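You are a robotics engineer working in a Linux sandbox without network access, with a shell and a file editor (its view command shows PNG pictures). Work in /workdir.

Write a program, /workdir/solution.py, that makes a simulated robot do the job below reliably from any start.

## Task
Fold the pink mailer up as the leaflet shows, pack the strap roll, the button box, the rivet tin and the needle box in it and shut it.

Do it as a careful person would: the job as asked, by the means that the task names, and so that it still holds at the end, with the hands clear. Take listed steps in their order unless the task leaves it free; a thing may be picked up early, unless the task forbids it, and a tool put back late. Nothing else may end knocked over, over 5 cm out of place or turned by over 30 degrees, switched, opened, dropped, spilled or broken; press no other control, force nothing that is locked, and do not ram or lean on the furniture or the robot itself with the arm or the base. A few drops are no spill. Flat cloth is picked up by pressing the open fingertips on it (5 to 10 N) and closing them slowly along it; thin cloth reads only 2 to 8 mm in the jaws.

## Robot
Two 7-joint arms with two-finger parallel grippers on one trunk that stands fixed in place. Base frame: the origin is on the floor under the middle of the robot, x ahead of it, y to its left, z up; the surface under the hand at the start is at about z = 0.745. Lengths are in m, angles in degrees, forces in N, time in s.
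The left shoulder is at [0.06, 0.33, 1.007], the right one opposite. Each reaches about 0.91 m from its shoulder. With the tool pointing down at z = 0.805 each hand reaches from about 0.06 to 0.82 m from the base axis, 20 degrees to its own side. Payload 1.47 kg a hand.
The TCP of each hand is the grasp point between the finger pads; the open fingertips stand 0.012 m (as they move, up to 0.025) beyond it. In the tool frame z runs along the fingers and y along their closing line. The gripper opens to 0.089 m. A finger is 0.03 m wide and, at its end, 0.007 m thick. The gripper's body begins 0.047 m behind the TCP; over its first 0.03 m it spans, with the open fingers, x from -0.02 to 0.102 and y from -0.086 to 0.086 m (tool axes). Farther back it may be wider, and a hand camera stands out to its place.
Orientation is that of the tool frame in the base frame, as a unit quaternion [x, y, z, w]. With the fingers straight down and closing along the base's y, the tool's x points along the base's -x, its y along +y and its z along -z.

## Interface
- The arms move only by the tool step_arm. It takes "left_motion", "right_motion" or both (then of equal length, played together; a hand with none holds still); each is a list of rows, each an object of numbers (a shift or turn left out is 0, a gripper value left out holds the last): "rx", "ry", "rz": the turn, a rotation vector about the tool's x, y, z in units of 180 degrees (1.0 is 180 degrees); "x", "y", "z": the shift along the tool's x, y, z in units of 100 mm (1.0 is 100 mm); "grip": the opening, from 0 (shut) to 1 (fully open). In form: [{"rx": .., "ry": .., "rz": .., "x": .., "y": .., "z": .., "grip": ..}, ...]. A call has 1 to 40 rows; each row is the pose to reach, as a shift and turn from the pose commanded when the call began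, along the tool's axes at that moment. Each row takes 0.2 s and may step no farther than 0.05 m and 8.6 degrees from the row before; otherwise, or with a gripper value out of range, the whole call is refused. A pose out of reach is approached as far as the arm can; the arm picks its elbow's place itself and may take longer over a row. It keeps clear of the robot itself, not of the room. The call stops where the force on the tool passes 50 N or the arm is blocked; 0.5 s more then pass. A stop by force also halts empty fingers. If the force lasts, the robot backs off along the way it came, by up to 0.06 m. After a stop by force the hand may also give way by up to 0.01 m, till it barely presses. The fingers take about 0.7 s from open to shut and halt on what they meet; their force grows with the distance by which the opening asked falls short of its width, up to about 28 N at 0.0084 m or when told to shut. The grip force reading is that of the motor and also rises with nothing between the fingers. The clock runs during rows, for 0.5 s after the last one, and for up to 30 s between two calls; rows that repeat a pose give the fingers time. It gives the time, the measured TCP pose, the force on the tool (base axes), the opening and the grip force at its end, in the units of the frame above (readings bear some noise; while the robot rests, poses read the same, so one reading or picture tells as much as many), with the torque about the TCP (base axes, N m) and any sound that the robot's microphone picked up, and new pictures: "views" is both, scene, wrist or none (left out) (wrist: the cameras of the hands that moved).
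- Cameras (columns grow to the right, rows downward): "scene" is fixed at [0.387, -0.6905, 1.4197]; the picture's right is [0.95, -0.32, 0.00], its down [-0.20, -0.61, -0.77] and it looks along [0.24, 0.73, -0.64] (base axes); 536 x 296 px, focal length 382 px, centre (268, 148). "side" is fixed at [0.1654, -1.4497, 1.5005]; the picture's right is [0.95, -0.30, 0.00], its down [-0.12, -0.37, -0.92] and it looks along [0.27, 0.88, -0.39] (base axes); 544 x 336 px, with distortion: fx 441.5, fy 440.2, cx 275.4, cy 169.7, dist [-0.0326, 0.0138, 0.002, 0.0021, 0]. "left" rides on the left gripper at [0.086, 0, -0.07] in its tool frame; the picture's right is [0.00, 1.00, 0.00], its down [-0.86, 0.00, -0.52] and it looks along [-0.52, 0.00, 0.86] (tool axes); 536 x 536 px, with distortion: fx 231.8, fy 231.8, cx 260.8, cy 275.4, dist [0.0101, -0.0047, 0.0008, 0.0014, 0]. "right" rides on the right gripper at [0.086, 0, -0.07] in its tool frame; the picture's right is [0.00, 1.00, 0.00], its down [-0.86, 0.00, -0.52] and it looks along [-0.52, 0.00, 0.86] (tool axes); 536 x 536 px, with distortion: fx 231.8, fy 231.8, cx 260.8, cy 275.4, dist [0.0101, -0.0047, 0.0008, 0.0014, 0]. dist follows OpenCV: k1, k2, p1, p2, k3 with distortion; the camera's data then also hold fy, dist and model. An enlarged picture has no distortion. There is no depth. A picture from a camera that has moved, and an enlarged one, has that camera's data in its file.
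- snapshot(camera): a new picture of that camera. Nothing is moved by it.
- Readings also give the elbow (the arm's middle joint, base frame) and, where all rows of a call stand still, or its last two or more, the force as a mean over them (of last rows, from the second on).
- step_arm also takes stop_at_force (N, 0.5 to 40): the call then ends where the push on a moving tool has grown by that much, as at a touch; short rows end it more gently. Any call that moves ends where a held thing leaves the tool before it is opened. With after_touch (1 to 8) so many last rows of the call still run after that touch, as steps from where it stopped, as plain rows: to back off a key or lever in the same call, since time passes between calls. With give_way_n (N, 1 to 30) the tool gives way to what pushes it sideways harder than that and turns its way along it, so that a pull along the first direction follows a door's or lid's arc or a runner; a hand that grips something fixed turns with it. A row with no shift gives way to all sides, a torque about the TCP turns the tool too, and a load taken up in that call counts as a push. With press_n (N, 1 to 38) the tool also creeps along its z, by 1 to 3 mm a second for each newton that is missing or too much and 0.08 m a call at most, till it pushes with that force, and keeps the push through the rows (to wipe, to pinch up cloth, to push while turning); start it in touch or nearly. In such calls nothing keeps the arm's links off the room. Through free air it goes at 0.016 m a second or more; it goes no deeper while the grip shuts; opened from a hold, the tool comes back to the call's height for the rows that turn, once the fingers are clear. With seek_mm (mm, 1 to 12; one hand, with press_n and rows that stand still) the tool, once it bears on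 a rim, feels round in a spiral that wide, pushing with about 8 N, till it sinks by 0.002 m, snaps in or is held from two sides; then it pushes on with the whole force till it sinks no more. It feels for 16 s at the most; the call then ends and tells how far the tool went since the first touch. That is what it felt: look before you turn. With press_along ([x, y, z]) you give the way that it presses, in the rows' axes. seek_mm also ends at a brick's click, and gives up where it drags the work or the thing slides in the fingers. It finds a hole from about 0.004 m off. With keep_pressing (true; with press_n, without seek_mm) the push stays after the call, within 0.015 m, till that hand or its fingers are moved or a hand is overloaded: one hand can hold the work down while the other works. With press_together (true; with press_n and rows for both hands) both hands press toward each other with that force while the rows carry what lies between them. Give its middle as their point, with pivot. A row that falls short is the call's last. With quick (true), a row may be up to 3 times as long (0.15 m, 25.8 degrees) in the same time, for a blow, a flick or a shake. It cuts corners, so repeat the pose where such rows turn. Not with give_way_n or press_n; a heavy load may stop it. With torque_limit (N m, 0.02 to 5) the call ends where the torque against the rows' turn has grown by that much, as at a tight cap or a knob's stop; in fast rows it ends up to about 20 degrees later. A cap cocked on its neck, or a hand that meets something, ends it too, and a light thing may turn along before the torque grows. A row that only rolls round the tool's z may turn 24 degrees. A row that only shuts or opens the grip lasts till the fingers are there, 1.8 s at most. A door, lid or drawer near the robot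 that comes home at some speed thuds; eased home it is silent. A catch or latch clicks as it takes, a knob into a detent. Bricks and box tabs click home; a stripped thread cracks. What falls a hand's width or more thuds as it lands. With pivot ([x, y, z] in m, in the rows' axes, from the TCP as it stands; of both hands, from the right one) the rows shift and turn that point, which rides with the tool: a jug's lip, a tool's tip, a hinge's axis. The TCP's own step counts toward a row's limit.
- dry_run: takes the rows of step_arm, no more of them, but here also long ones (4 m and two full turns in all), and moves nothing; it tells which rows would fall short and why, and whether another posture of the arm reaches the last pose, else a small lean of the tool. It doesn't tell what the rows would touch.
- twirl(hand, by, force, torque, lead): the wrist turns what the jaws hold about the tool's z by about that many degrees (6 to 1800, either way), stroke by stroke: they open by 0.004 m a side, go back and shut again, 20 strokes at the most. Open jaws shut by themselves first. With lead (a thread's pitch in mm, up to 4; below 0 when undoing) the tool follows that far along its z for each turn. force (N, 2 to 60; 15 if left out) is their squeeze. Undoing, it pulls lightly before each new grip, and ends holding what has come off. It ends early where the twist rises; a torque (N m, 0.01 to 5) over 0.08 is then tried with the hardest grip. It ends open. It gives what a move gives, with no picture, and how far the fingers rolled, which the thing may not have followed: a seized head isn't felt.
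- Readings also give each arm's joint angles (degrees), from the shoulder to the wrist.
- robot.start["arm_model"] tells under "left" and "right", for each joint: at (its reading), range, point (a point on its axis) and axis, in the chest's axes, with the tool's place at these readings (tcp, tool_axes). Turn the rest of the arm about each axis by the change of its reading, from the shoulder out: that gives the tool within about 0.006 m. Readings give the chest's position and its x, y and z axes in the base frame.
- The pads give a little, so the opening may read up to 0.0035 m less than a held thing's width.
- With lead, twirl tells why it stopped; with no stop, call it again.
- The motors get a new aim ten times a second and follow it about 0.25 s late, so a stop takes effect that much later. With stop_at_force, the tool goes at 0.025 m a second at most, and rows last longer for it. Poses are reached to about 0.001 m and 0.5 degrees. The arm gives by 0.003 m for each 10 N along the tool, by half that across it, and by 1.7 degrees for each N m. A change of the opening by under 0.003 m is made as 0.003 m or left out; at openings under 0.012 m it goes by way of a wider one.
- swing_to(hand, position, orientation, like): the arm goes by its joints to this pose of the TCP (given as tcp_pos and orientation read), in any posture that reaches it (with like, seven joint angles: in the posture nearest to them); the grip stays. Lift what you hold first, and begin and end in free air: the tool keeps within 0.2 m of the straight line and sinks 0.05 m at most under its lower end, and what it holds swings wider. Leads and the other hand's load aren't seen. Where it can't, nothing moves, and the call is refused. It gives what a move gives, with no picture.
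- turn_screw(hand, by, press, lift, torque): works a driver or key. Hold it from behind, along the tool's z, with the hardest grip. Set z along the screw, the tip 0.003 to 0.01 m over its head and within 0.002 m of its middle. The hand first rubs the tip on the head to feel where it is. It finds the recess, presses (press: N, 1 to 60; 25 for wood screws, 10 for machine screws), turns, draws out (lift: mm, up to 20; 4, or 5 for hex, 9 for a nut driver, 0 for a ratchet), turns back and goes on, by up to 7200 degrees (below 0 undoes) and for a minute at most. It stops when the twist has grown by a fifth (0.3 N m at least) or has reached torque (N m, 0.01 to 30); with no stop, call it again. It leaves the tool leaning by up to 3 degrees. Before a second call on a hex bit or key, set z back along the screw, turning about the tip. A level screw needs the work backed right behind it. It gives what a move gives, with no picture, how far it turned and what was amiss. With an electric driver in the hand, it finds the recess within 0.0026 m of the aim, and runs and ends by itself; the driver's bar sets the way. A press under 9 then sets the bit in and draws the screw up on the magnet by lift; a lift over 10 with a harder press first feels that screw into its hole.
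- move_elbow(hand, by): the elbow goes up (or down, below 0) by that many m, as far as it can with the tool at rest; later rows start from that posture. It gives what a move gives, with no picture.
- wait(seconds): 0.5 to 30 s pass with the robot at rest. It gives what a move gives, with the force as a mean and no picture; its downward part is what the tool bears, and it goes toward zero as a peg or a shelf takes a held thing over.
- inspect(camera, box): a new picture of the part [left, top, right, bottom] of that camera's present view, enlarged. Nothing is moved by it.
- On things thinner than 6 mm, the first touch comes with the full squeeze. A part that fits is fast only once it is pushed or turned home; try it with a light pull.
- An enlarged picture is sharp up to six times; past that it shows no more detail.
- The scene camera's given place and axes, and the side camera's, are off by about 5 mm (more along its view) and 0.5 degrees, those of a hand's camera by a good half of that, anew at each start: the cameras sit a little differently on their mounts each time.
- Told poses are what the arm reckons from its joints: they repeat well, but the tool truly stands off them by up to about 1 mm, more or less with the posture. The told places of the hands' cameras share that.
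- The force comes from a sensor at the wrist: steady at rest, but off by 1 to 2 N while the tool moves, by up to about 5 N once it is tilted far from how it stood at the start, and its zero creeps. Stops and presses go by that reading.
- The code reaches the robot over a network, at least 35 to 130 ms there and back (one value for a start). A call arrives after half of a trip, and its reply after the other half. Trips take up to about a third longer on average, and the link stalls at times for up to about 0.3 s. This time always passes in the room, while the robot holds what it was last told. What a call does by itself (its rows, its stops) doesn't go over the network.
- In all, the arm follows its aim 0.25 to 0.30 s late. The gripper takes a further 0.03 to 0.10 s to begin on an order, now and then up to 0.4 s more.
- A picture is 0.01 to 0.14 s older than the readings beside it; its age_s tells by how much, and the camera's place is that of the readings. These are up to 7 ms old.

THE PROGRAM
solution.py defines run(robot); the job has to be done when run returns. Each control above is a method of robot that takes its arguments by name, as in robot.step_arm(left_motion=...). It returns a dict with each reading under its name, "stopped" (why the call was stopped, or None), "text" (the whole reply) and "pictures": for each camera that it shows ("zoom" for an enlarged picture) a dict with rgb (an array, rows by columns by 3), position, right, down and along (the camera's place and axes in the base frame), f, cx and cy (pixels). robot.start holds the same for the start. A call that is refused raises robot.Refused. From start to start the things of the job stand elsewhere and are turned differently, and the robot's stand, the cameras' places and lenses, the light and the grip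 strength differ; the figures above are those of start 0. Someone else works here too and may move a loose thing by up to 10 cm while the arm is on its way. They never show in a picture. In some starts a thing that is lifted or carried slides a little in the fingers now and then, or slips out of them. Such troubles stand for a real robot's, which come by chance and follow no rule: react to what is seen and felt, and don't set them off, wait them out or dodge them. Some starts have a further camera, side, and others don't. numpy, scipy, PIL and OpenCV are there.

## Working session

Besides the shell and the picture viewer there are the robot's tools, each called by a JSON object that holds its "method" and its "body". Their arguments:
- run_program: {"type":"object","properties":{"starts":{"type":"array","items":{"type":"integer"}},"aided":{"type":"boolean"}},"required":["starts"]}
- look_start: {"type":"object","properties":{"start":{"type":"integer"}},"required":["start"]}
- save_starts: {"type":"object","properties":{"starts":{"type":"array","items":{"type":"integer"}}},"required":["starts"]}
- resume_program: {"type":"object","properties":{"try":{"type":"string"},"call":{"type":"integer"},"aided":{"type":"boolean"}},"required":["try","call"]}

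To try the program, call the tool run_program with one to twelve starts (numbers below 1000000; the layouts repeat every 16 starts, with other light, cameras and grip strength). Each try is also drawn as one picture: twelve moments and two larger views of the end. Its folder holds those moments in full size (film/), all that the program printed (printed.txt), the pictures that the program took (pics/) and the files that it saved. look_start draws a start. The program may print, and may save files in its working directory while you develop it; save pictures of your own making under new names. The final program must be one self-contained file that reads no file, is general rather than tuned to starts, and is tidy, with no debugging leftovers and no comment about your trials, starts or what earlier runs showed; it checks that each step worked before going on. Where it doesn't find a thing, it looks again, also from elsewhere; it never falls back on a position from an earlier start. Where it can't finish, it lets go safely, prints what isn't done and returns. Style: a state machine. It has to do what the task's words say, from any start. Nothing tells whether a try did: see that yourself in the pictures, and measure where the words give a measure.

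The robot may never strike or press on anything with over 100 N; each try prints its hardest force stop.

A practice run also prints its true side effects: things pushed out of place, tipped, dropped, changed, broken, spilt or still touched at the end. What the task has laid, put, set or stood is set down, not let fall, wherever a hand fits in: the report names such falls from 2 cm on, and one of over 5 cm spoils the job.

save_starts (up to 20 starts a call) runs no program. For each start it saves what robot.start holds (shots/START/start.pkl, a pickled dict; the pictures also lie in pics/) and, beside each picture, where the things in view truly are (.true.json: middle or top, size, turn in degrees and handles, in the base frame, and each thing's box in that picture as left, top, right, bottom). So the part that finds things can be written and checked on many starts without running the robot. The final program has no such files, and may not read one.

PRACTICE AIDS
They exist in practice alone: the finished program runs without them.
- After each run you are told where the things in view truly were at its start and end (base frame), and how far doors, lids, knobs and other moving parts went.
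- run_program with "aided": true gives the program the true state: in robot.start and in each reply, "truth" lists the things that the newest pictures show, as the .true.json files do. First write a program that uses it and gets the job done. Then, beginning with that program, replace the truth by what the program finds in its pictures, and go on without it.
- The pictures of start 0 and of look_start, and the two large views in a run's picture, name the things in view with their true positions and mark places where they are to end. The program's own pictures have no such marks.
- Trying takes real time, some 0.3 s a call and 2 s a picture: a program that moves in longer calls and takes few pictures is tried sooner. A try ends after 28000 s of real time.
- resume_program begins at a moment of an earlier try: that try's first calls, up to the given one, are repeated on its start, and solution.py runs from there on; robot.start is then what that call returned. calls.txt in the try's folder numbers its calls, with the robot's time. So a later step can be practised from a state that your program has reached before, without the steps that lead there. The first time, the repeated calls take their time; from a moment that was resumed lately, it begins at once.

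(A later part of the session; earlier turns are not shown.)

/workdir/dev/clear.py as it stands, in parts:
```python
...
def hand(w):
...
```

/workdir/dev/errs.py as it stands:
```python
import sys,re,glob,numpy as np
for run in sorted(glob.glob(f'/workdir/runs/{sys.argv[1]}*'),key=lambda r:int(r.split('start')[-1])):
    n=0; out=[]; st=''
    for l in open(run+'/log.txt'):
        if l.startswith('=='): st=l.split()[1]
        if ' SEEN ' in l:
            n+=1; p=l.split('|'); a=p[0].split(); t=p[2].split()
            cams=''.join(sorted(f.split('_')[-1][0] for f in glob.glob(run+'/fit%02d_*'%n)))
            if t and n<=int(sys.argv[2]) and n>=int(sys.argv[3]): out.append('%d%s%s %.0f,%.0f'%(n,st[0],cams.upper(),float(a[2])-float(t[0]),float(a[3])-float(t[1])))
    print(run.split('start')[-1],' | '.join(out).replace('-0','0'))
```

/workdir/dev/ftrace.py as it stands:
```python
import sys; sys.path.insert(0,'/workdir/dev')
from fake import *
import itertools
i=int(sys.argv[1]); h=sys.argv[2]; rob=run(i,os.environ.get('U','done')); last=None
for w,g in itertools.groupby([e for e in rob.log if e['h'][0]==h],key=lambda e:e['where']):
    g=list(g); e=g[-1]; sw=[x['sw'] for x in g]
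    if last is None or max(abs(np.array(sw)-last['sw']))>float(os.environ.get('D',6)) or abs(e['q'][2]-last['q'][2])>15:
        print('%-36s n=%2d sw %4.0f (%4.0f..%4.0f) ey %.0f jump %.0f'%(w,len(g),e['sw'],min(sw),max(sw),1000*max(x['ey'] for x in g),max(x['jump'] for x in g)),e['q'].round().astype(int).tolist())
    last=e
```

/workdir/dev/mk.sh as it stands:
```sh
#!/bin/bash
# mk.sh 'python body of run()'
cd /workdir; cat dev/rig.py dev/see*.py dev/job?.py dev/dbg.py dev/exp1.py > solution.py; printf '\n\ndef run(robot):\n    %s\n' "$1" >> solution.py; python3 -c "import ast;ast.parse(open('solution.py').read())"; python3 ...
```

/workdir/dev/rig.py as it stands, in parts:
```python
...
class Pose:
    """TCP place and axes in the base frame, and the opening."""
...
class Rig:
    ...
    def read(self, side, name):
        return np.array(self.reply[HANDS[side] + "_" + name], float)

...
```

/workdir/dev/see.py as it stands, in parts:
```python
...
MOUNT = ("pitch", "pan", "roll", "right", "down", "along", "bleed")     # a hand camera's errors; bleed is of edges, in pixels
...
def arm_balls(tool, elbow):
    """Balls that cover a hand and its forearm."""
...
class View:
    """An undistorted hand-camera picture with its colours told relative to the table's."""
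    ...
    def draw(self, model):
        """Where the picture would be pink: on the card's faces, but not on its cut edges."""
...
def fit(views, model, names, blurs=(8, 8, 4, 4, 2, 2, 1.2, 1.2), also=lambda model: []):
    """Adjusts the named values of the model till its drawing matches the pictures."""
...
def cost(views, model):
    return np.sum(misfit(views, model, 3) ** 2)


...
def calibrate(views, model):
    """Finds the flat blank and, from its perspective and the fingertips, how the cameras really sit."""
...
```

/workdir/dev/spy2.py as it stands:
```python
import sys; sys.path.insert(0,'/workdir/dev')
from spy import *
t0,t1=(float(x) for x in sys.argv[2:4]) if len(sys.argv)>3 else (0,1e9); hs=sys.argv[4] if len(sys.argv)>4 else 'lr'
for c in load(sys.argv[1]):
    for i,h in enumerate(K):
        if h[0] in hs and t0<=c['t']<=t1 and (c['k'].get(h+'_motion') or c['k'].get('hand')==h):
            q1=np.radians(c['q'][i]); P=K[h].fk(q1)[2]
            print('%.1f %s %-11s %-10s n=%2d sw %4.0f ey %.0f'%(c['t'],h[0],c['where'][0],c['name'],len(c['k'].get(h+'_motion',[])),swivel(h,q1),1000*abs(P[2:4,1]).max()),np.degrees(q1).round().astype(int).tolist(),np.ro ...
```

```bash
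cd /workdir; export OMP_NUM_THREADS=1; U=ears D=0 python3 dev/ftrace.py 8 l | cut -c1-150 | head -30; python3 dev/spy2.py 058_start8 0 125 l | cut -c1-130 | awk 'NR<8 || NR>22' | head -40
```

```text
spread:810                           n= 3 sw    0 (  -0..   0) ey 337 jump 4 [24, 0, 5, 118, 0, 61, -136]
                                     n=12 sw   -1 (  -1..  -0) ey 339 jump 15 [19, -5, 8, 133, 1, 52, -2]
front_wall:884                       n= 6 sw   -1 (  -1..  -1) ey 350 jump 14 [29, -8, 8, 139, 1, 49, -87]
front_wall:886                       n= 5 sw    3 (  -1..   3) ey 340 jump 13 [35, 15, 12, 137, -11, 26, -47]
feel_table:914<front_wall:887        n= 8 sw    3 (   3..   3) ey 286 jump 0 [35, 16, 12, 137, -13, 24, -46]
feel_table:920<front_wall:887        n= 1 sw    3 (   3..   3) ey 282 jump 0 [35, 16, 12, 137, -13, 24, -46]
lift_edge:937<front_wall:894         n= 9 sw    3 (   3..   3) ey 281 jump 1 [35, 17, 11, 136, -13, 25, -47]
lift_edge:946<front_wall:894         n=17 sw    3 (   3..   3) ey 301 jump 4 [31, 11, 14, 134, -4, 30, -56]
lift_edge:947<front_wall:894         n= 3 sw   -1 (  -1..   1) ey 336 jump 9 [29, -2, 14, 137, 1, 46, -62]
front_wall:903                       n=15 sw    6 (   1..   6) ey 324 jump 9 [6, 13, 31, 138, 41, 24, -106]
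pinch_front:834<front_wall:904       n= 4 sw    6 (   6..   6) ey 324 jump 1 [6, 12, 31, 139, 41, 25, -105]
pinch_front:839<front_wall:904       n= 1 sw    6 (   6..   6) ey 324 jump 0 [6, 12, 31, 139, 41, 25, -105]
place:953                            n= 6 sw    7 (   6..   7) ey 323 jump 5 [9, 15, 29, 136, 41, 18, -92]
place:956                            n= 8 sw   14 (   7..  14) ey 317 jump 8 [6, 47, 19, 90, 27, 77, -70]
place:958                            n= 6 sw    7 (   7..  12) ey 318 jump 11 [9, 15, 29, 136, 41, 18, -92]
take_ear:998<back_wall:972           n= 9 sw   36 (   7..  36) ey 386 jump 27 [-17, 38, 76, 152, 51, -49, -115]
take_ear:1000<back_wall:972          n= 8 sw   73 (  26..  73) ey 455 jump 32 [-27, 72, 87, 115, 102, -55, -175]
release:846<back_wall:975            n= 5 sw   68 (  67..  68) ey 448 jump 9 [-27, 64, 97, 122, 103, -58, -173]
back_wall:976                        n=10 sw   70 (  62..  97) ey 505 jump 32 [-41, 63, 98, 111, 118, -87, -124]
unwind:156<back_wall:977             n= 1 sw    5 (   5..   5) ey 328 jump 0 [1, 17, 17, 104, 174, -60, -175]
back_wall:984                        n= 2 sw    8 (   6..   8) ey 317 jump 8 [14, 25, 19, 96, 171, -61, -160]
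4.1 l spread      swing_to   n= 0 sw    0 ey 343 [23, -7, 0, 118, 0, 69, -143] [0, 0, 0] 
5.3 l spread      step_arm   n= 3 sw   -0 ey 331 [26, 0, 3, 119, 0, 61, -135] [0, 0, 0] 
13.1 l front_wall  step_arm   n=13 sw   -1 ey 350 [28, -8, 9, 139, 2, 49, -87] [0, 0, 0] 
15.3 l front_wall  step_arm   n= 5 sw    3 ey 289 [34, 15, 14, 137, -12, 26, -46] [0, 0, 0] 
16.7 l feel_table  step_arm   n= 4 sw    4 ey 285 [34, 16, 13, 137, -13, 25, -45] [0, 1, 3] 
17.5 l feel_table  step_arm   n= 1 sw    4 ey 286 [34, 16, 13, 137, -13, 25, -45] [0, 0, 0] 
25.9 l lift_edge   step_arm   n= 9 sw    4 ey 279 [32, 19, 13, 132, -13, 28, -48] [-2, 0, 4] 
73.5 l pinch_front step_arm   n= 1 sw   23 ey 401 [-34, 26, 68, 142, 0, 18, -74] [-2, 2, 2] 
78.9 l place       step_arm   n= 5 sw   21 ey 389 [-30, 24, 61, 141, 2, 13, -66] [-1, 1, 6] 
81.1 l place       step_arm   n= 8 sw   37 ey 396 [-16, 56, 46, 92, 4, 73, -57] [1, 0, 3] 
87.5 l place       step_arm   n= 6 sw   20 ey 387 [-29, 24, 61, 141, 3, 14, -66] [0, 0, 3] 
91.5 l take_ear    step_arm   n= 9 sw    8 ey 325 [5, 12, 42, 160, 20, -33, -76] [-1, 0, 0] 
95.0 l take_ear    step_arm   n= 8 sw   21 ey 391 [-30, 24, 62, 141, 2, 13, -66] [0, 1, 2] 
101.3 l release     step_arm   n= 5 sw   15 ey 402 [-71, 15, 106, 148, 3, 14, -61] [0, 0, 0] 
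102.4 l back_wall   move_elbow n= 0 sw   11 ey 386 [-76, 11, 114, 148, 16, 15, -71] [0, 0, 0] 
104.8 l back_wall   step_arm   n= 9 sw   11 ey 393 [-124, 15, 138, 136, -12, 56, 7] [0, 0, 0] 
105.6 l back_wall   move_elbow n= 0 sw   11 ey 393 [-124, 15, 138, 136, -12, 56, 7] [0, 0, 0] 
109.3 l back_wall   swing_to   n= 0 sw    1 ey 346 [16, -11, -4, 137, -1, 54, -2] [0, 0, 0] 
```

```bash
cd /workdir; dev/mk.sh 'drive(robot, until="front_wall")'; nproc
```

```text
2
```

{"method": "run_program", "body": {"starts": [1,2,3,4,7,9], "aided": true}}

```text
start 1: the program ran to its end; ended at 9 s after 13 calls; force stops 0; side effects: none; picture: runs/059_start1/film.png
truly, at the start (base frame, m): pink mailer middle [0.422, 0.03, 0.746], turned -85.0 degrees; strap roll middle [0.502, 0.355, 0.76], turned -93.0 degrees; pink mailer inside top [0.426, 0.03, 0.748], turned -85.0 degrees; button box middle [0.412, 0.365, 0.759], turned -99.0 degrees; rivet tin middle [0.503, -0.32, 0.759], turned -67.0 degrees; needle box middle [0.418, -0.35, 0.758], turned -73.0 degrees; pink mailer right inner wall middle [0.437, -0.169, 0.746], turned to 0.0 degrees (shut 90.0, open 0.0); pink mailer right wall top middle [0.435, -0.135, 0.746], turned to 0.0 degrees (shut 90.0, open 0.0); pink mailer right outer wall middle [0.432, -0.1, 0.746], turned to 0.0 degrees (shut 90.0, open 0.0); pink mailer right back ear middle [0.523, -0.085, 0.746], turned to 0.0 degrees (shut 90.0, open 0.0); pink mailer right front ear middle [0.34, -0.1, 0.746], turned to -0.0 degrees (shut 90.0, open 0.0); notions tray middle [0.461, -0.335, 0.75], turned -70.0 degrees; pink mailer right lid wing middle [0.615, -0.066, 0.746], turned to 0.0 degrees (shut 90.0, open 0.0); pink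 mailer left wall top middle [0.409, 0.194, 0.746], turned to 0.0 degrees (shut 90.0, open 0.0); pink mailer left inner wall middle [0.406, 0.228, 0.746], turned to 0.0 degrees (shut 90.0, open 0.0); pink mailer left outer wall middle [0.411, 0.159, 0.746], turned to 0.0 degrees (shut 90.0, open 0.0)
truly, at the end (base frame, m): pink mailer middle [0.422, 0.03, 0.746], turned -85.0 degrees; strap roll middle [0.502, 0.355, 0.76], turned -93.0 degrees; pink mailer inside top [0.426, 0.03, 0.748], turned -85.0 degrees; button box middle [0.412, 0.365, 0.759], turned -99.0 degrees; rivet tin middle [0.503, -0.32, 0.759], turned -67.0 degrees; needle box middle [0.418, -0.35, 0.758], turned -73.0 degrees; pink mailer left wall top middle [0.409, 0.194, 0.746], turned to 0.0 degrees (shut 90.0, open 0.0); pink mailer left inner wall middle [0.406, 0.228, 0.746], turned to 0.0 degrees (shut 90.0, open 0.0); pink mailer right wall top middle [0.435, -0.135, 0.746], turned to 0.0 degrees (shut 90.0, open 0.0); pink mailer right front ear middle [0.34, -0.1, 0.746], turned to -0.0 degrees (shut 90.0, open 0.0); pink mailer right inner wall middle [0.437, -0.169, 0.746], turned to 0.0 degrees (shut 90.0, open 0.0); pink mailer left front ear middle [0.321, 0.144, 0.746], turned to -0.0 degrees (shut 90.0, open 0.0); pink mailer left outer wall middle [0.411, 0.159, 0.746], turned to 0.0 degrees (shut 90.0, open 0.0); pink mailer right outer wall middle [0.432, -0.1, 0.746], turned to 0.0 degrees (shut 90.0, open 0.0); pink mailer left back ear middle [0.503, 0.159, 0.746], turned to 0.0 degrees (shut 90.0, open 0.0); pink mailer right back ear middle [0.523, -0.085, 0.746], turned to 0.0 degrees (shut 90.0, open 0.0)
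truly, parts that move: pink mailer right inner wall turns from 90 (shut) to 0 (open) degrees: 0 at the start, 0 to 0 on the way, 0 at the end; pink mailer right wall top turns from 90 (shut) to 0 (open) degrees: 0 at the start, 0 to 0 on the way, 0 at the end; pink mailer right outer wall turns from 90 (shut) to 0 (open) degrees: 0 at the start, 0 to 0 on the way, 0 at the end; pink mailer right back ear turns from 90 (shut) to 0 (open) degrees: 0 at the start, 0 to 0 on the way, 0 at the end; pink mailer right front ear turns from 90 (shut) to 0 (open) degrees: -0 at the start, -0 to -0 on the way, -0 at the end; pink mailer right lid wing turns from 90 (shut) to 0 (open) degrees: 0 at the start, 0 to 0 on the way, 0 at the end; pink mailer left wall top turns from 90 (shut) to 0 (open) degrees: 0 at the start, 0 to 0 on the way, 0 at the end; pink mailer left inner wall turns from 90 (shut) to 0 (open) degrees: 0 at the start, 0 to 0 on the way, 0 at the end

start 2: the program ran to its end; ended at 10 s after 13 calls; force stops 0; side effects: none; picture: runs/059_start2/film.png
truly, at the start (base frame, m): pink mailer middle [0.436, 0.052, 0.746], turned -107.0 degrees; strap roll middle [0.542, 0.392, 0.76], turned -82.0 degrees; pink mailer inside top [0.44, 0.051, 0.748], turned -107.0 degrees; button box middle [0.452, 0.384, 0.759], turned -88.0 degrees; rivet tin middle [0.551, -0.307, 0.759], turned -69.0 degrees; needle box middle [0.466, -0.335, 0.758], turned -75.0 degrees; pink mailer right inner wall middle [0.379, -0.139, 0.746], turned to 0.0 degrees (shut 90.0, open 0.0); pink mailer right wall top middle [0.389, -0.106, 0.746], turned to 0.0 degrees (shut 90.0, open 0.0); pink mailer right back ear middle [0.489, -0.092, 0.746],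 turned to 0.0 degrees (shut 90.0, open 0.0); pink mailer right outer wall middle [0.399, -0.073, 0.746], turned to 0.0 degrees (shut 90.0, open 0.0); pink mailer left inner wall middle [0.493, 0.243, 0.746], turned to 0.0 degrees (shut 90.0, open 0.0); pink mailer left wall top middle [0.483, 0.21, 0.746], turned to 0.0 degrees (shut 90.0, open 0.0); pink mailer left outer wall middle [0.473, 0.176, 0.746], turned to 0.0 degrees (shut 90.0, open 0.0); pink mailer left front ear middle [0.383, 0.195, 0.746], turned to -0.0 degrees (shut 90.0, open 0.0); pink mailer right lid wing middle [0.582, -0.107, 0.746], turned to 0.0 degrees (shut 90.0, open 0.0); trim tray middle [0.497, 0.388, 0.75], turned -85.0 degrees
truly, at the end (base frame, m): pink mailer middle [0.436, 0.052, 0.746], turned -107.0 degrees; strap roll middle [0.542, 0.392, 0.76], turned -82.0 degrees; pink mailer inside top [0.44, 0.051, 0.748], turned -107.0 degrees; button box middle [0.452, 0.384, 0.759], turned -88.0 degrees; rivet tin middle [0.551, -0.307, 0.759], turned -69.0 degrees; needle box middle [0.466, -0.335, 0.758], turned -75.0 degrees; pink mailer right wall top middle [0.389, -0.106, 0.746], turned to 0.0 degrees (shut 90.0, open 0.0); pink mailer right inner wall middle [0.379, -0.139, 0.746], turned to 0.0 degrees (shut 90.0, open 0.0); pink mailer left wall top middle [0.483, 0.21, 0.746], turned to 0.0 degrees (shut 90.0, open 0.0); pink mailer left inner wall middle [0.493, 0.243, 0.746], turned to 0.0 degrees (shut 90.0, open 0.0); pink mailer left front ear middle [0.383, 0.195, 0.746], turned to -0.0 degrees (shut 90.0, open 0.0); pink mailer left outer wall middle [0.473, 0.176, 0.746], turned to 0.0 degrees (shut 90.0, open 0.0); pink mailer right outer wall middle [0.399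, -0.073, 0.746], turned to 0.0 degrees (shut 90.0, open 0.0); pink mailer right front ear middle [0.313, -0.039, 0.746], turned to -0.0 degrees (shut 90.0, open 0.0); pink mailer right back ear middle [0.489, -0.092, 0.746], turned to 0.0 degrees (shut 90.0, open 0.0); pink mailer left back ear middle [0.559, 0.143, 0.746], turned to 0.0 degrees (shut 90.0, open 0.0)
truly, parts that move: pink mailer right inner wall turns from 90 (shut) to 0 (open) degrees: 0 at the start, 0 to 0 on the way, 0 at the end; pink mailer right wall top turns from 90 (shut) to 0 (open) degrees: 0 at the start, 0 to 0 on the way, 0 at the end; pink mailer right back ear turns from 90 (shut) to 0 (open) degrees: 0 at the start, 0 to 0 on the way, 0 at the end; pink mailer right outer wall turns from 90 (shut) to 0 (open) degrees: 0 at the start, 0 to 0 on the way, 0 at the end; pink mailer left inner wall turns from 90 (shut) to 0 (open) degrees: 0 at the start, 0 to 0 on the way, 0 at the end; pink mailer left wall top turns from 90 (shut) to 0 (open) degrees: 0 at the start, 0 to 0 on the way, 0 at the end; pink mailer left outer wall turns from 90 (shut) to 0 (open) degrees: 0 at the start, 0 to 0 on the way, 0 at the end; pink mailer left front ear turns from 90 (shut) to 0 (open) degrees: -0 at the start, -0 to -0 on the way, -0 at the end

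start 3: the program ran to its end; ended at 9 s after 13 calls; force stops 0; side effects: none; picture: runs/059_start3/film.png
truly, at the start (base frame, m): pink mailer middle [0.449, -0.065, 0.746], turned -57.0 degrees; strap roll middle [0.55, 0.288, 0.76], turned -72.0 degrees; pink mailer inside top [0.453, -0.063, 0.748], turned -57.0 degrees; button box middle [0.463, 0.264, 0.759], turned -77.0 degrees; rivet tin middle [0.552, -0.401, 0.759], turned -74.0 degrees; needle box middle [0.464, -0.421, 0.758], turned -80.0 degrees; pink mailer left back ear middle [0.461, 0.088, 0.746], turned to 0.0 degrees (shut 90.0, open 0.0); pink mailer left inner wall middle [0.342, 0.103, 0.746], turned to 0.0 degrees (shut 90.0, open 0.0); pink mailer left wall top middle [0.361, 0.074, 0.746], turned to 0.0 degrees (shut 90.0, open 0.0); pink mailer left lid wing middle [0.546, 0.128, 0.746], turned to 0.0 degrees (shut 90.0, open 0.0); pink mailer left outer wall middle [0.38, 0.045, 0.746], turned to 0.0 degrees (shut 90.0, open 0.0); trim tray middle [0.507, 0.276, 0.75], turned -74.0 degrees; pink mailer back wall middle [0.528, -0.015, 0.746], turned to -0.0 degrees (shut 90.0, open 0.0); pink mailer lid middle [0.605, 0.034, 0.746], turned to -0.0 degrees (shut 90.0, open 0.0); pink mailer left front ear middle [0.306, -0.011, 0.746], turned to -0.0 degrees (shut 90.0, open 0.0); pink mailer right front ear middle [0.438, -0.217, 0.746], turned to -0.0 degrees (shut 90.0, open 0.0)
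truly, at the end (base frame, m): pink mailer middle [0.449, -0.065, 0.746], turned -57.0 degrees; strap roll middle [0.55, 0.288, 0.76], turned -72.0 degrees; pink mailer inside top [0.453, -0.063, 0.748], turned -57.0 degrees; button box middle [0.463, 0.264, 0.759], turned -77.0 degrees; rivet tin middle [0.552, -0.401, 0.759], turned -74.0 degrees; needle box middle [0.464, -0.421, 0.758], turned -80.0 degrees; pink mailer left wall top middle [0.361, 0.074, 0.746], turned to 0.0 degrees (shut 90.0, open 0.0); pink mailer right wall top middle [0.538, -0.204, 0.746], turned to 0.0 degrees (shut 90.0, open 0.0); pink mailer left inner wall middle [0.342, 0.103, 0.746], turned to 0.0 degrees (shut 90.0, open 0.0); pink mailer right inner wall middle [0.557, -0.233, 0.746], turned to 0.0 degrees (shut 90.0, open 0.0); pink mailer left front ear middle [0.306, -0.011, 0.746], turned to -0.0 degrees (shut 90.0, open 0.0); pink mailer right front ear middle [0.438, -0.217, 0.746], turned to -0.0 degrees (shut 90.0, open 0.0); pink mailer right outer wall middle [0.519, -0.175, 0.746], turned to 0.0 degrees (shut 90.0, open 0.0); pink mailer left outer wall middle [0.38, 0.045, 0.746], turned to 0.0 degrees (shut 90.0, open 0.0); pink mailer right back ear middle [0.593, -0.119, 0.746], turned to 0.0 degrees (shut 90.0, open 0.0); pink mailer left back ear middle [0.461, 0.088, 0.746], turned to 0.0 degrees (shut 90.0, open 0.0)
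truly, parts that move: pink mailer left back ear turns from 90 (shut) to 0 (open) degrees: 0 at the start, 0 to 0 on the way, 0 at the end; pink mailer left inner wall turns from 90 (shut) to 0 (open) degrees: 0 at the start, 0 to 0 on the way, 0 at the end; pink mailer left wall top turns from 90 (shut) to 0 (open) degrees: 0 at the start, 0 to 0 on the way, 0 at the end; pink mailer left lid wing turns from 90 (shut) to 0 (open) degrees: 0 at the start, 0 to 0 on the way, 0 at the end; pink mailer left outer wall turns from 90 (shut) to 0 (open) degrees: 0 at the start, 0 to 0 on the way, 0 at the end; pink mailer back wall turns from 90 (shut) to 0 (open) degrees: -0 at the start, -0 to -0 on the way, -0 at the end; pink mailer lid turns from 90 (shut) to 0 (open) degrees: -0 at the start, -0 to -0 on the way, -0 at the end; pink mailer left front ear turns from 90 (shut) to 0 (open) degrees: -0 at the start, -0 to -0 on the way, -0 at the end

start 4: the program ran to its end; ended at 15 s after 13 calls; force stops 0; side effects: none; picture: runs/059_start4/film.png
truly, at the start (base frame, m): pink mailer middle [0.556, -0.031, 0.746], turned -85.0 degrees; strap roll middle [0.663, 0.293, 0.76], turned -91.0 degrees; pink mailer inside top [0.56, -0.03, 0.748], turned -85.0 degrees; button box middle [0.573, 0.298, 0.759], turned -96.0 degrees; rivet tin middle [0.657, -0.366, 0.759], turned -65.0 degrees; needle box middle [0.573, -0.4, 0.758], turned -71.0 degrees; pink mailer right front ear middle [0.475, -0.161, 0.746], turned to -0.0 degrees (shut 90.0, open 0.0); pink mailer right wall top middle [0.57, -0.195, 0.746], turned to 0.0 degrees (shut 90.0, open 0.0); pink mailer right outer wall middle [0.567, -0.16, 0.746], turned to 0.0 degrees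 (shut 90.0, open 0.0); pink mailer right inner wall middle [0.573, -0.229, 0.746], turned to 0.0 degrees (shut 90.0, open 0.0); pink mailer front wall middle [0.463, -0.039, 0.746], turned to 0.0 degrees (shut 90.0, open 0.0); pink mailer right back ear middle [0.658, -0.145, 0.746], turned to 0.0 degrees (shut 90.0, open 0.0); notions tray middle [0.615, -0.383, 0.75], turned -68.0 degrees; pink mailer left front ear middle [0.453, 0.083, 0.746], turned to -0.0 degrees (shut 90.0, open 0.0); pink mailer back wall middle [0.648, -0.023, 0.746], turned to -0.0 degrees (shut 90.0, open 0.0)
truly, at the end (base frame, m): pink mailer middle [0.556, -0.031, 0.746], turned -85.0 degrees; strap roll middle [0.663, 0.293, 0.76], turned -91.0 degrees; pink mailer inside top [0.56, -0.03, 0.748], turned -85.0 degrees; button box middle [0.573, 0.298, 0.759], turned -96.0 degrees; rivet tin middle [0.657, -0.366, 0.759], turned -65.0 degrees; needle box middle [0.573, -0.4, 0.758], turned -71.0 degrees; pink mailer left wall top middle [0.541, 0.133, 0.746], turned to 0.0 degrees (shut 90.0, open 0.0); pink mailer left inner wall middle [0.538, 0.168, 0.746], turned to 0.0 degrees (shut 90.0, open 0.0); pink mailer right wall top middle [0.57, -0.195, 0.746], turned to 0.0 degrees (shut 90.0, open 0.0); pink mailer right front ear middle [0.475, -0.161, 0.746], turned to -0.0 degrees (shut 90.0, open 0.0); pink mailer right inner wall middle [0.573, -0.229, 0.746], turned to 0.0 degrees (shut 90.0, open 0.0); pink mailer left front ear middle [0.453, 0.083, 0.746], turned to -0.0 degrees (shut 90.0, open 0.0); pink mailer left outer wall middle [0.544, 0.099, 0.746], turned to 0.0 degrees (shut 90.0, open 0.0); pink mailer right outer wall middle [0.567, -0.16, 0.746], turned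 to 0.0 degrees (shut 90.0, open 0.0); pink mailer left back ear middle [0.636, 0.099, 0.746], turned to 0.0 degrees (shut 90.0, open 0.0); pink mailer right back ear middle [0.658, -0.145, 0.746], turned to 0.0 degrees (shut 90.0, open 0.0)
truly, parts that move: pink mailer right front ear turns from 90 (shut) to 0 (open) degrees: -0 at the start, -0 to -0 on the way, -0 at the end; pink mailer right wall top turns from 90 (shut) to 0 (open) degrees: 0 at the start, 0 to 0 on the way, 0 at the end; pink mailer right outer wall turns from 90 (shut) to 0 (open) degrees: 0 at the start, 0 to 0 on the way, 0 at the end; pink mailer right inner wall turns from 90 (shut) to 0 (open) degrees: 0 at the start, 0 to 0 on the way, 0 at the end; pink mailer front wall turns from 90 (shut) to 0 (open) degrees: 0 at the start, 0 to 0 on the way, 0 at the end; pink mailer right back ear turns from 90 (shut) to 0 (open) degrees: 0 at the start, 0 to 0 on the way, 0 at the end; pink mailer left front ear turns from 90 (shut) to 0 (open) degrees: -0 at the start, -0 to -0 on the way, -0 at the end; pink mailer back wall turns from 90 (shut) to 0 (open) degrees: -0 at the start, -0 to -0 on the way, -0 at the end

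start 7: the program ran to its end; ended at 11 s after 13 calls; force stops 0; side effects: none; picture: runs/059_start7/film.png
truly, at the start (base frame, m): pink mailer middle [0.524, -0.024, 0.746], turned -80.0 degrees; strap roll middle [0.604, 0.308, 0.76], turned -96.0 degrees; pink mailer inside top [0.528, -0.024, 0.748], turned -80.0 degrees; button box middle [0.515, 0.322, 0.759], turned -102.0 degrees; rivet tin middle [0.606, -0.345, 0.759], turned -84.0 degrees; needle box middle [0.516, -0.351, 0.758], turned -89.0 degrees; pink mailer left inner wall middle [0.489, 0.172, 0.746], turned to 0.0 degrees (shut 90.0, open 0.0); pink mailer left wall top middle [0.495, 0.138, 0.746], turned to 0.0 degrees (shut 90.0, open 0.0); pink mailer left front ear middle [0.412, 0.08, 0.746], turned to -0.0 degrees (shut 90.0, open 0.0); pink mailer left outer wall middle [0.501, 0.104, 0.746], turned to 0.0 degrees (shut 90.0, open 0.0); pink mailer left back ear middle [0.592, 0.112, 0.746], turned to 0.0 degrees (shut 90.0, open 0.0); trim tray middle [0.56, 0.315, 0.75], turned -99.0 degrees; pink mailer right front ear middle [0.455, -0.161, 0.746], turned to -0.0 degrees (shut 90.0, open 0.0); pink mailer front wall middle [0.432, -0.041, 0.746], turned to 0.0 degrees (shut 90.0, open 0.0); pink mailer right wall top middle [0.553, -0.187, 0.746], turned to 0.0 degrees (shut 90.0, open 0.0); pink mailer right outer wall middle [0.547, -0.152, 0.746], turned to 0.0 degrees (shut 90.0, open 0.0)
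truly, at the end (base frame, m): pink mailer middle [0.524, -0.024, 0.746], turned -80.0 degrees; strap roll middle [0.604, 0.308, 0.76], turned -96.0 degrees; pink mailer inside top [0.528, -0.024, 0.748], turned -80.0 degrees; button box middle [0.515, 0.322, 0.759], turned -102.0 degrees; rivet tin middle [0.606, -0.345, 0.759], turned -84.0 degrees; needle box middle [0.516, -0.351, 0.758], turned -89.0 degrees; pink mailer right wall top middle [0.553, -0.187, 0.746], turned to 0.0 degrees (shut 90.0, open 0.0); pink mailer left wall top middle [0.495, 0.138, 0.746], turned to 0.0 degrees (shut 90.0, open 0.0); pink mailer right inner wall middle [0.559, -0.22, 0.746], turned to 0.0 degrees (shut 90.0, open 0.0); pink mailer left inner wall middle [0.489, 0.172, 0.746], turned to 0.0 degrees (shut 90.0, open 0.0); pink mailer left front ear middle [0.412, 0.08, 0.746], turned to -0.0 degrees (shut 90.0, open 0.0); pink mailer right front ear middle [0.455, -0.161, 0.746], turned to -0.0 degrees (shut 90.0, open 0.0); pink mailer right outer wall middle [0.547, -0.152, 0.746], turned to 0.0 degrees (shut 90.0, open 0.0); pink mailer left outer wall middle [0.501, 0.104, 0.746], turned to 0.0 degrees (shut 90.0, open 0.0); pink mailer right back ear middle [0.635, -0.129, 0.746], turned to 0.0 degrees (shut 90.0, open 0.0); notions tray middle [0.561, -0.348, 0.75], turned -87.0 degrees
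truly, parts that move: pink mailer left inner wall turns from 90 (shut) to 0 (open) degrees: 0 at the start, 0 to 0 on the way, 0 at the end; pink mailer left wall top turns from 90 (shut) to 0 (open) degrees: 0 at the start, 0 to 0 on the way, 0 at the end; pink mailer left front ear turns from 90 (shut) to 0 (open) degrees: -0 at the start, -0 to -0 on the way, -0 at the end; pink mailer left outer wall turns from 90 (shut) to 0 (open) degrees: 0 at the start, 0 to 0 on the way, 0 at the end; pink mailer left back ear turns from 90 (shut) to 0 (open) degrees: 0 at the start, 0 to 0 on the way, 0 at the end; pink mailer right front ear turns from 90 (shut) to 0 (open) degrees: -0 at the start, -0 to -0 on the way, -0 at the end; pink mailer front wall turns from 90 (shut) to 0 (open) degrees: 0 at the start, 0 to 0 on the way, 0 at the end; pink mailer right wall top turns from 90 (shut) to 0 (open) degrees: 0 at the start, 0 to 0 on the way, 0 at the end

start 9: the program ran to its end; ended at 11 s after 13 calls; force stops 0; side effects: none; picture: runs/059_start9/film.png
truly, at the start (base frame, m): pink mailer middle [0.522, 0.032, 0.746], turned -119.0 degrees; strap roll middle [0.614, 0.369, 0.76], turned -83.0 degrees; pink mailer inside top [0.526, 0.03, 0.748], turned -119.0 degrees; button box middle [0.525, 0.363, 0.759], turned -88.0 degrees; rivet tin middle [0.596, -0.335, 0.759], turned -94.0 degrees; needle box middle [0.507, -0.325, 0.758], turned -99.0 degrees; pink mailer left front ear middle [0.502, 0.184, 0.746], turned to -0.0 degrees (shut 90.0, open 0.0); pink mailer right inner wall middle [0.425, -0.142, 0.746], turned to 0.0 degrees (shut 90.0, open 0.0); pink mailer right wall top middle [0.442, -0.112, 0.746], turned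 to 0.0 degrees (shut 90.0, open 0.0); pink mailer front wall middle [0.442, 0.078, 0.746], turned to 0.0 degrees (shut 90.0, open 0.0); pink mailer right outer wall middle [0.459, -0.081, 0.746], turned to 0.0 degrees (shut 90.0, open 0.0); pink mailer left outer wall middle [0.586, 0.146, 0.746], turned to 0.0 degrees (shut 90.0, open 0.0); pink mailer left wall top middle [0.603, 0.176, 0.746], turned to 0.0 degrees (shut 90.0, open 0.0); pink mailer right back ear middle [0.543, -0.119, 0.746], turned to 0.0 degrees (shut 90.0, open 0.0); pink mailer left inner wall middle [0.62, 0.206, 0.746], turned to 0.0 degrees (shut 90.0, open 0.0); pink mailer right front ear middle [0.383, -0.03, 0.746], turned to -0.0 degrees (shut 90.0, open 0.0)
truly, at the end (base frame, m): pink mailer middle [0.522, 0.032, 0.746], turned -119.0 degrees; strap roll middle [0.614, 0.369, 0.76], turned -83.0 degrees; pink mailer inside top [0.526, 0.03, 0.748], turned -119.0 degrees; button box middle [0.525, 0.363, 0.759], turned -88.0 degrees; rivet tin middle [0.596, -0.335, 0.759], turned -94.0 degrees; needle box middle [0.507, -0.325, 0.758], turned -99.0 degrees; pink mailer left wall top middle [0.603, 0.176, 0.746], turned to 0.0 degrees (shut 90.0, open 0.0); pink mailer left inner wall middle [0.62, 0.206, 0.746], turned to 0.0 degrees (shut 90.0, open 0.0); pink mailer right wall top middle [0.442, -0.112, 0.746], turned to 0.0 degrees (shut 90.0, open 0.0); pink mailer right front ear middle [0.383, -0.03, 0.746], turned to -0.0 degrees (shut 90.0, open 0.0); pink mailer right inner wall middle [0.425, -0.142, 0.746], turned to 0.0 degrees (shut 90.0, open 0.0); pink mailer left front ear middle [0.502, 0.184, 0.746], turned to -0.0 degrees (shut 90.0, open 0.0); pink mailer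 left outer wall middle [0.586, 0.146, 0.746], turned to 0.0 degrees (shut 90.0, open 0.0); pink mailer right outer wall middle [0.459, -0.081, 0.746], turned to 0.0 degrees (shut 90.0, open 0.0); trim tray middle [0.57, 0.366, 0.75], turned -86.0 degrees; pink mailer left back ear middle [0.662, 0.094, 0.746], turned to 0.0 degrees (shut 90.0, open 0.0)
truly, parts that move: pink mailer left front ear turns from 90 (shut) to 0 (open) degrees: -0 at the start, -0 to -0 on the way, -0 at the end; pink mailer right inner wall turns from 90 (shut) to 0 (open) degrees: 0 at the start, 0 to 0 on the way, 0 at the end; pink mailer right wall top turns from 90 (shut) to 0 (open) degrees: 0 at the start, 0 to 0 on the way, 0 at the end; pink mailer front wall turns from 90 (shut) to 0 (open) degrees: 0 at the start, 0 to 0 on the way, 0 at the end; pink mailer right outer wall turns from 90 (shut) to 0 (open) degrees: 0 at the start, 0 to 0 on the way, 0 at the end; pink mailer left outer wall turns from 90 (shut) to 0 (open) degrees: 0 at the start, 0 to 0 on the way, 0 at the end; pink mailer left wall top turns from 90 (shut) to 0 (open) degrees: 0 at the start, 0 to 0 on the way, 0 at the end; pink mailer right back ear turns from 90 (shut) to 0 (open) degrees: 0 at the start, 0 to 0 on the way, 0 at the end
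```

```bash
cd /workdir; python3 dev/errs.py 059 22 1; grep -h "SEEN" runs/059_start1/log.txt | cut -c1-100
```

```text
1 1sLR 0,-3 | 2sLR -2,-1 | 3sLR -2,0 | 4sLR -1,-2 | 5sL 0,0 | 6sR 0,-4 | 7sL -1,-1 | 8sR -1,-3 | 9sL -1,0 | 10sR -1,-3
2 1sLR -2,1 | 2sLR 2,-3 | 3sLR 3,-4 | 4sLR 0,-1 | 5sL 1,0 | 6sR 0,-2 | 7sL 0,0 | 8sR -1,-2 | 9sL -1,0 | 10sR 0,-2
3 1sLR 3,1 | 2sLR 0,3 | 3sLR 2,0 | 4sLR 2,0 | 5sL 1,1 | 6sR 2,-2 | 7sL 0,-1 | 8sR 1,-1 | 9sL 1,0 | 10sR 1,-1
4 1sLR -4,-2 | 2sLR 0,0 | 3sLR 3,0 | 4sLR -1,-1 | 5sL -1,0 | 6sR -1,-2 | 7sL -1,0 | 8sR -1,-1 | 9sL -2,0 | 10sR -1,-1
7 1sLR -1,1 | 2sLR 2,2 | 3sLR 3,-1 | 4sLR 1,0 | 5sL 1,1 | 6sR 2,0 | 7sL 0,1 | 8sR 0,0 | 9sL 1,0 | 10sR 1,0
9 1sLR -1,0 | 2sLR 0,2 | 3sLR 1,1 | 4sLR -1,0 | 5sL 0,1 | 6sR -1,0 | 7sL -1,1 | 8sR -1,0 | 9sL -1,0 | 10sR -1,0
5 SEEN 422.5 27.0 y4.2  mis 0.01 |  | 422 30 746 y5 t0 | L 0.0 0.0 0.0 R -0.1 -0.2 0.1 
7 SEEN 419.9 29.1 y3.7  mis 0.01 |  | 422 30 746 y5 t0 | L 0.0 0.0 0.0 R -0.2 0.0 0.0 
9 SEEN 420.4 29.9 y4.4  mis 0.00 |  | 422 30 746 y5 t0 | L 0.0 -0.1 0.0 R 0.0 0.0 0.1 
9 SEEN 421.4 28.2 y4.4  mis 0.00 |  | 422 30 746 y5 t0 | L 0.0 -0.1 0.0 R 0.0 0.0 0.1 
9 SEEN 421.6 29.7 y4.3  mis 0.00 |  | 422 30 746 y5 t0 | L 0.0 -0.1 0.0 R 0.0 0.0 0.1 
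9 SEEN 421.5 26.1 y4.7  mis 0.00 |  | 422 30 746 y5 t0 | L 0.0 -0.1 0.0 R 0.0 0.0 0.1 
9 SEEN 420.9 29.2 y4.2  mis 0.00 |  | 422 30 746 y5 t0 | L 0.0 -0.1 0.0 R 0.0 0.0 0.1 
9 SEEN 420.7 27.3 y4.7  mis 0.00 |  | 422 30 746 y5 t0 | L 0.0 -0.1 0.0 R 0.0 0.0 0.1 
9 SEEN 420.8 29.6 y4.1  mis 0.00 |  | 422 30 746 y5 t0 | L 0.0 -0.1 0.0 R 0.0 0.0 0.1 
9 SEEN 420.8 27.2 y4.8  mis 0.01 |  | 422 30 746 y5 t0 | L 0.0 -0.1 0.0 R 0.0 0.0 0.1 
```

```bash
cd /workdir; cat dev/base.py | head -60; ls runs/059_start1/pics; cat runs/059_start1/pics/*right*.json | head -c 1500; cat runs/059_start1/calls.txt
```

```text
import numpy as np, cv2, json, pickle
from scipy.spatial.transform import Rotation as Rot, Slerp

def Rz(a): return Rot.from_euler('z',a,degrees=True).as_matrix()
def Ry(a): return Rot.from_euler('y',a,degrees=True).as_matrix()
def Rx(a): return Rot.from_euler('x',a,degrees=True).as_matrix()
DOWN=np.diag([-1.,1.,-1.])
class Arms:
    def __init__(s,robot):
        s.r=robot; s.last=robot.start
        s.p={h:np.array(robot.start[h+'_tcp_pos'],float) for h in('left','right')}
        s.R={h:Rot.from_quat(robot.start[h+'_orientation']).as_matrix() for h in('left','right')}
    def rows(s,h,poses):
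        out=[]
        for p,R,g in poses:
            d=s.R[h].T@(p-s.p[h])*10; v=Rot.from_matrix(s.R[h].T@R).as_rotvec()/np.pi
            r=dict(x=d[0],y=d[1],z=d[2],rx=v[0],ry=v[1],rz=v[2])
            if g is not None:r['grip']=g
            out.append({k:float(x) for k,x in r.items()})
        return out
    def line(s,h,p,R,g=None,step=.04):
        p=np.array(p,float)
        a=np.degrees(Rot.from_matrix(s.R[h].T@R).magnitude())
        n=int(max(1,np.ceil(np.linalg.norm(p-s.p[h])/step),np.ceil(a/8)))
        sl=Slerp([0,1],Rot.from_matrix([s.R[h],R]))
        return [(s.p[h]+(p-s.p[h])*t,sl(t).as_matrix(),g) for t in np.arange(1,n+1)/n]
    def go(s,h,p,R,g=None,step=.04,**k):
        ps=s.line(h,p,R,g,step)
        for i in range(0,len(ps),40):
            c=ps[i:i+40]
            s.last=s.r.step_arm(**{h+'_motion':s.rows(h,c)},**k)
            s.p[h],s.R[h]=c[-1][:2]
            if s.last['stopped'] or 'out of reach' in s.last['text']:
                if 'as was asked' not in (s.last['stopped'] or ''): print('SHORT',s.last['stopped'],[l for l in s.last['text'].split('\n') if 'reach' in l])
                s.p[h]=np.array(s.last[h+'_tcp_pos']);s.R[h]=Rot.from_quat(s.last[h+'_orientation']).as_matrix()
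                break
        return s.last
def T(r):
    return {t['name'].replace('pink mailer','').strip():t for t in r.get('truth',[])}
def ang(r,tag=''):
    t=T(r)
    s=' '.join(''.join(w[0] for w in n.split())+'=%.0f'%x['now'] for n,x in sorted(t.items()) if 'now' in x and abs(x['now'])>.5)
    b=t.get('')
    print(tag,'|',s,'|',b and (b['centre'],b['yaw'],b['tilt']),'R',r['right_tcp_pos'],r['right_contact_force'],'L',r['left_tcp_pos'],r['left_contact_force'],(r['stopped'] or '')[:20],r.get('sound',''))
def play(A,h,ps,**k):
    for i in range(0,len(ps),40):
        c=ps[i:i+40]
        A.last=r=A.r.step_arm(**{h+'_motion':A.rows(h,c)},**k)
        A.p[h],A.R[h]=c[-1][:2]
        if r['stopped'] or 'out of reach' in r['text']:
            print('SHORT',r['stopped'],[l for l in r['text'].split('\n') if 'reach' in l])
            A.p[h]=np.array(r[h+'_tcp_pos']);A.R[h]=Rot.from_quat(r[h+'_orientation']).as_matrix()
            break
    return r
000_left.json
000_left.png
000_right.json
000_right.png
000_scene.json
000_scene.png
000_side.json
000_side.png
001_left.json
001_left.png
002_right.json
002_right.png
006_left.json
006_left.png
007_right.json
007_right.png
010_left.json
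010_left.png
011_right.json
011_right.png
013_left.json
013_left.png
014_right.json
014_right.png
{"position": [0.3652, -0.19, 1.0623], "right": [-0.0039, 1.0, -0.001], "down": [0.8559, 0.0039, 0.5172], "along": [0.5172, 0.0013, -0.8559], "f": 231.8, "cx": 260.8, "cy": 275.4, "fy": 231.8, "dist": [0.0101, -0.0047, 0.0008, 0.0014, 0], "model": "radial", "age_s": 0.031}{"position": [0.365, -0.1901, 1.0623], "right": [-0.0034, 1.0, -0.0011], "down": [0.856, 0.0035, 0.517], "along": [0.517, 0.0009, -0.856], "f": 231.8, "cx": 260.8, "cy": 275.4, "fy": 231.8, "dist": [0.0101, -0.0047, 0.0008, 0.0014, 0], "model": "radial", "age_s": 0.048}{"position": [0.3657, -0.1036, 1.0277], "right": [0.2593, 0.9658, -0.0008], "down": [0.8265, -0.2215, 0.5175], "along": [0.4995, -0.1349, -0.8557], "f": 231.8, "cx": 260.8, "cy": 275.4, "fy": 231.8, "dist": [0.0101, -0.0047, 0.0008, 0.0014, 0], "model": "radial", "age_s": 0.034}{"position": [0.3741, -0.0677, 0.9742], "right": [0.9973, 0.0739, 0.0033], "down": [0.0615, -0.8537, 0.5171], "along": [0.0409, -0.5155, -0.856], "f": 231.8, "cx": 260.8, "cy": 275.4, "fy": 231.8, "dist": [0.0101, -0.0047, 0.0008, 0.0014, 0], "model": "radial", "age_s": 0.029}{"position": [0.4589, -0.1233, 0.9747], "right": [0.3213, -0.947, 0.0004], "down": [-0.813, -0.2757, 0.5128], "along": [-0.4855, -0.1652, -0.8585], "f": 231.8, "cx": 260.8, "cy": 275.4, "fy": 231.8, "dist": [0.0101, -0.0047, 0.0008, 0.0014, 0], "model": "radial", "age_s": 0.023}1 0.1 s snapshot
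2 0.1 s snapshot
3 1.4 s swing_to
4 3.5 s swing_to
5 4.7 s step_arm
6 4.7 s snapshot
7 4.8 s snapshot
8 6.8 s step_arm
9 6.9 s snapshot
10 7.0 s snapshot
11 9.0 s step_arm
12 9.1 s snapshot
13 9.1 s snapshot
```

```bash
cd /workdir; cat > dev/t10.py <<'E'
import sys,glob,json,re,os; os.environ['OMP_NUM_THREADS']='1'
import numpy as np,cv2
from PIL import Image
src=''.join(open('/workdir/dev/'+f).read() for f in('rig.py','see.py','see2.py')); exec(src)
CAM=np.array([[0,1,0],[-.8558,0,-.5173],[-.5173,0,.8558]]).T
def tool_of(j,w):
    A=np.column_stack([j['right'],j['down'],j['along']]); R=Rotation.from_matrix(A@CAM.T).as_matrix(); return Pose(1000*np.array(j['position'])-R@[86,0,-70],R,w)
def load(run):
    fs=sorted(glob.glob(f'/workdir/runs/{run}/pics/*_left.json')+glob.glob(f'/workdir/runs/{run}/pics/*_right.json'))
    fs=[f for f in fs if not os.path.basename(f).startswith('000')][-6:]
    P=[]
    for i,f in enumerate(fs):
        j=json.load(open(f)); j['rgb']=np.array(Image.open(f[:-5]+'.png').convert('RGB')); P.append((f.split('_')[-1][:-5],j,tool_of(j,88.8 if i<2 else 40)))
    V=[]
    for i,(h,j,t) in enumerate(P):
        o=P[i^1][2]; V.append(View(h,j,t,None if i<2 else V[i%2].table,arm_balls(o,o.p+[-300,0,300])))
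    l=[l for l in open(f'/workdir/runs/{run}/log.txt') if 'SEEN' in l][3]; a=l.split(); t=l.split('|')[2].split()
    return V,dict(x=float(a[2]),y=float(a[3]),yaw=float(a[4][1:])),np.array([float(t[0]),float(t[1])])
E
cat > /tmp/a.py <<'E'
exec(open('/workdir/dev/t10.py').read())
import time
for run in sys.argv[1:]:
    V,m,t=load(run); t0=time.time(); m=calibrate(V,m); print(run,'%.0fs'%(time.time()-t0),'cost',[round(cost([v],m)) for v in V])
    for h in('left','right'): print('  ',h,[round(m[h+' '+n],2) for n in MOUNT])
    print('  ',[(v.hand[0],*np.round([ (k:=fit([v],m,['x','y','yaw'],(3,2,1.5)))['x']-t[0],k['y']-t[1],k['yaw']],1).tolist(),round(cost([v],k))) for v in V])
    ims=[]
    for v in V:
        g=(v.draw(m)-v.pink)*v.clear; im=v.rgb[:420,:,::-1].astype(float)*.5; im[...,2]+=200*np.clip(g[:420],0,1); im[...,0]+=200*np.clip(-g[:420],0,1); ims.append(np.clip(im,0,255).astype(np.uint8))
    cv2.imwrite('/tmp/m.png',np.vstack([np.hstack(ims[0::2]),np.hstack(ims[1::2])]))
E
python3 /tmp/a.py 059_start2 059_start1
```

```text
059_start2 5s cost [79, 118, 99, 187, 124, 151]
   left [np.float64(-0.1), np.float64(-0.06), np.float64(-0.01), np.float64(0.64), np.float64(1.31), np.float64(5.67), np.float64(-0.2)]
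   right [np.float64(-0.14), np.float64(0.1), np.float64(-0.52), np.float64(-3.22), np.float64(-0.4), np.float64(2.42), np.float64(-0.12)]
   [('l', -0.5, -0.3, -16.6, 57), ('r', -0.8, -1.7, -16.2, 89), ('l', -0.3, -0.1, -16.5, 70), ('r', -1.0, -1.3, -16.1, 168), ('l', 0.5, -0.1, -16.5, 62), ('r', 0.3, -2.4, -16.4, 85)]
059_start1 5s cost [275, 435, 98, 92, 142, 135]
   left [np.float64(0.14), np.float64(-0.7), np.float64(0.46), np.float64(3.47), np.float64(-0.66), np.float64(-1.51), np.float64(0.28)]
   right [np.float64(-0.25), np.float64(0.26), np.float64(0.17), np.float64(1.01), np.float64(-2.3), np.float64(-0.68), np.float64(0.2)]
   [('l', -1.4, -0.5, 4.0, 199), ('r', -1.2, -2.9, 4.7, 399), ('l', -1.5, -1.3, 4.0, 82), ('r', -1.6, -3.0, 4.6, 67), ('l', -0.1, -0.7, 4.3, 70), ('r', -0.2, -3.3, 4.5, 43)]
```

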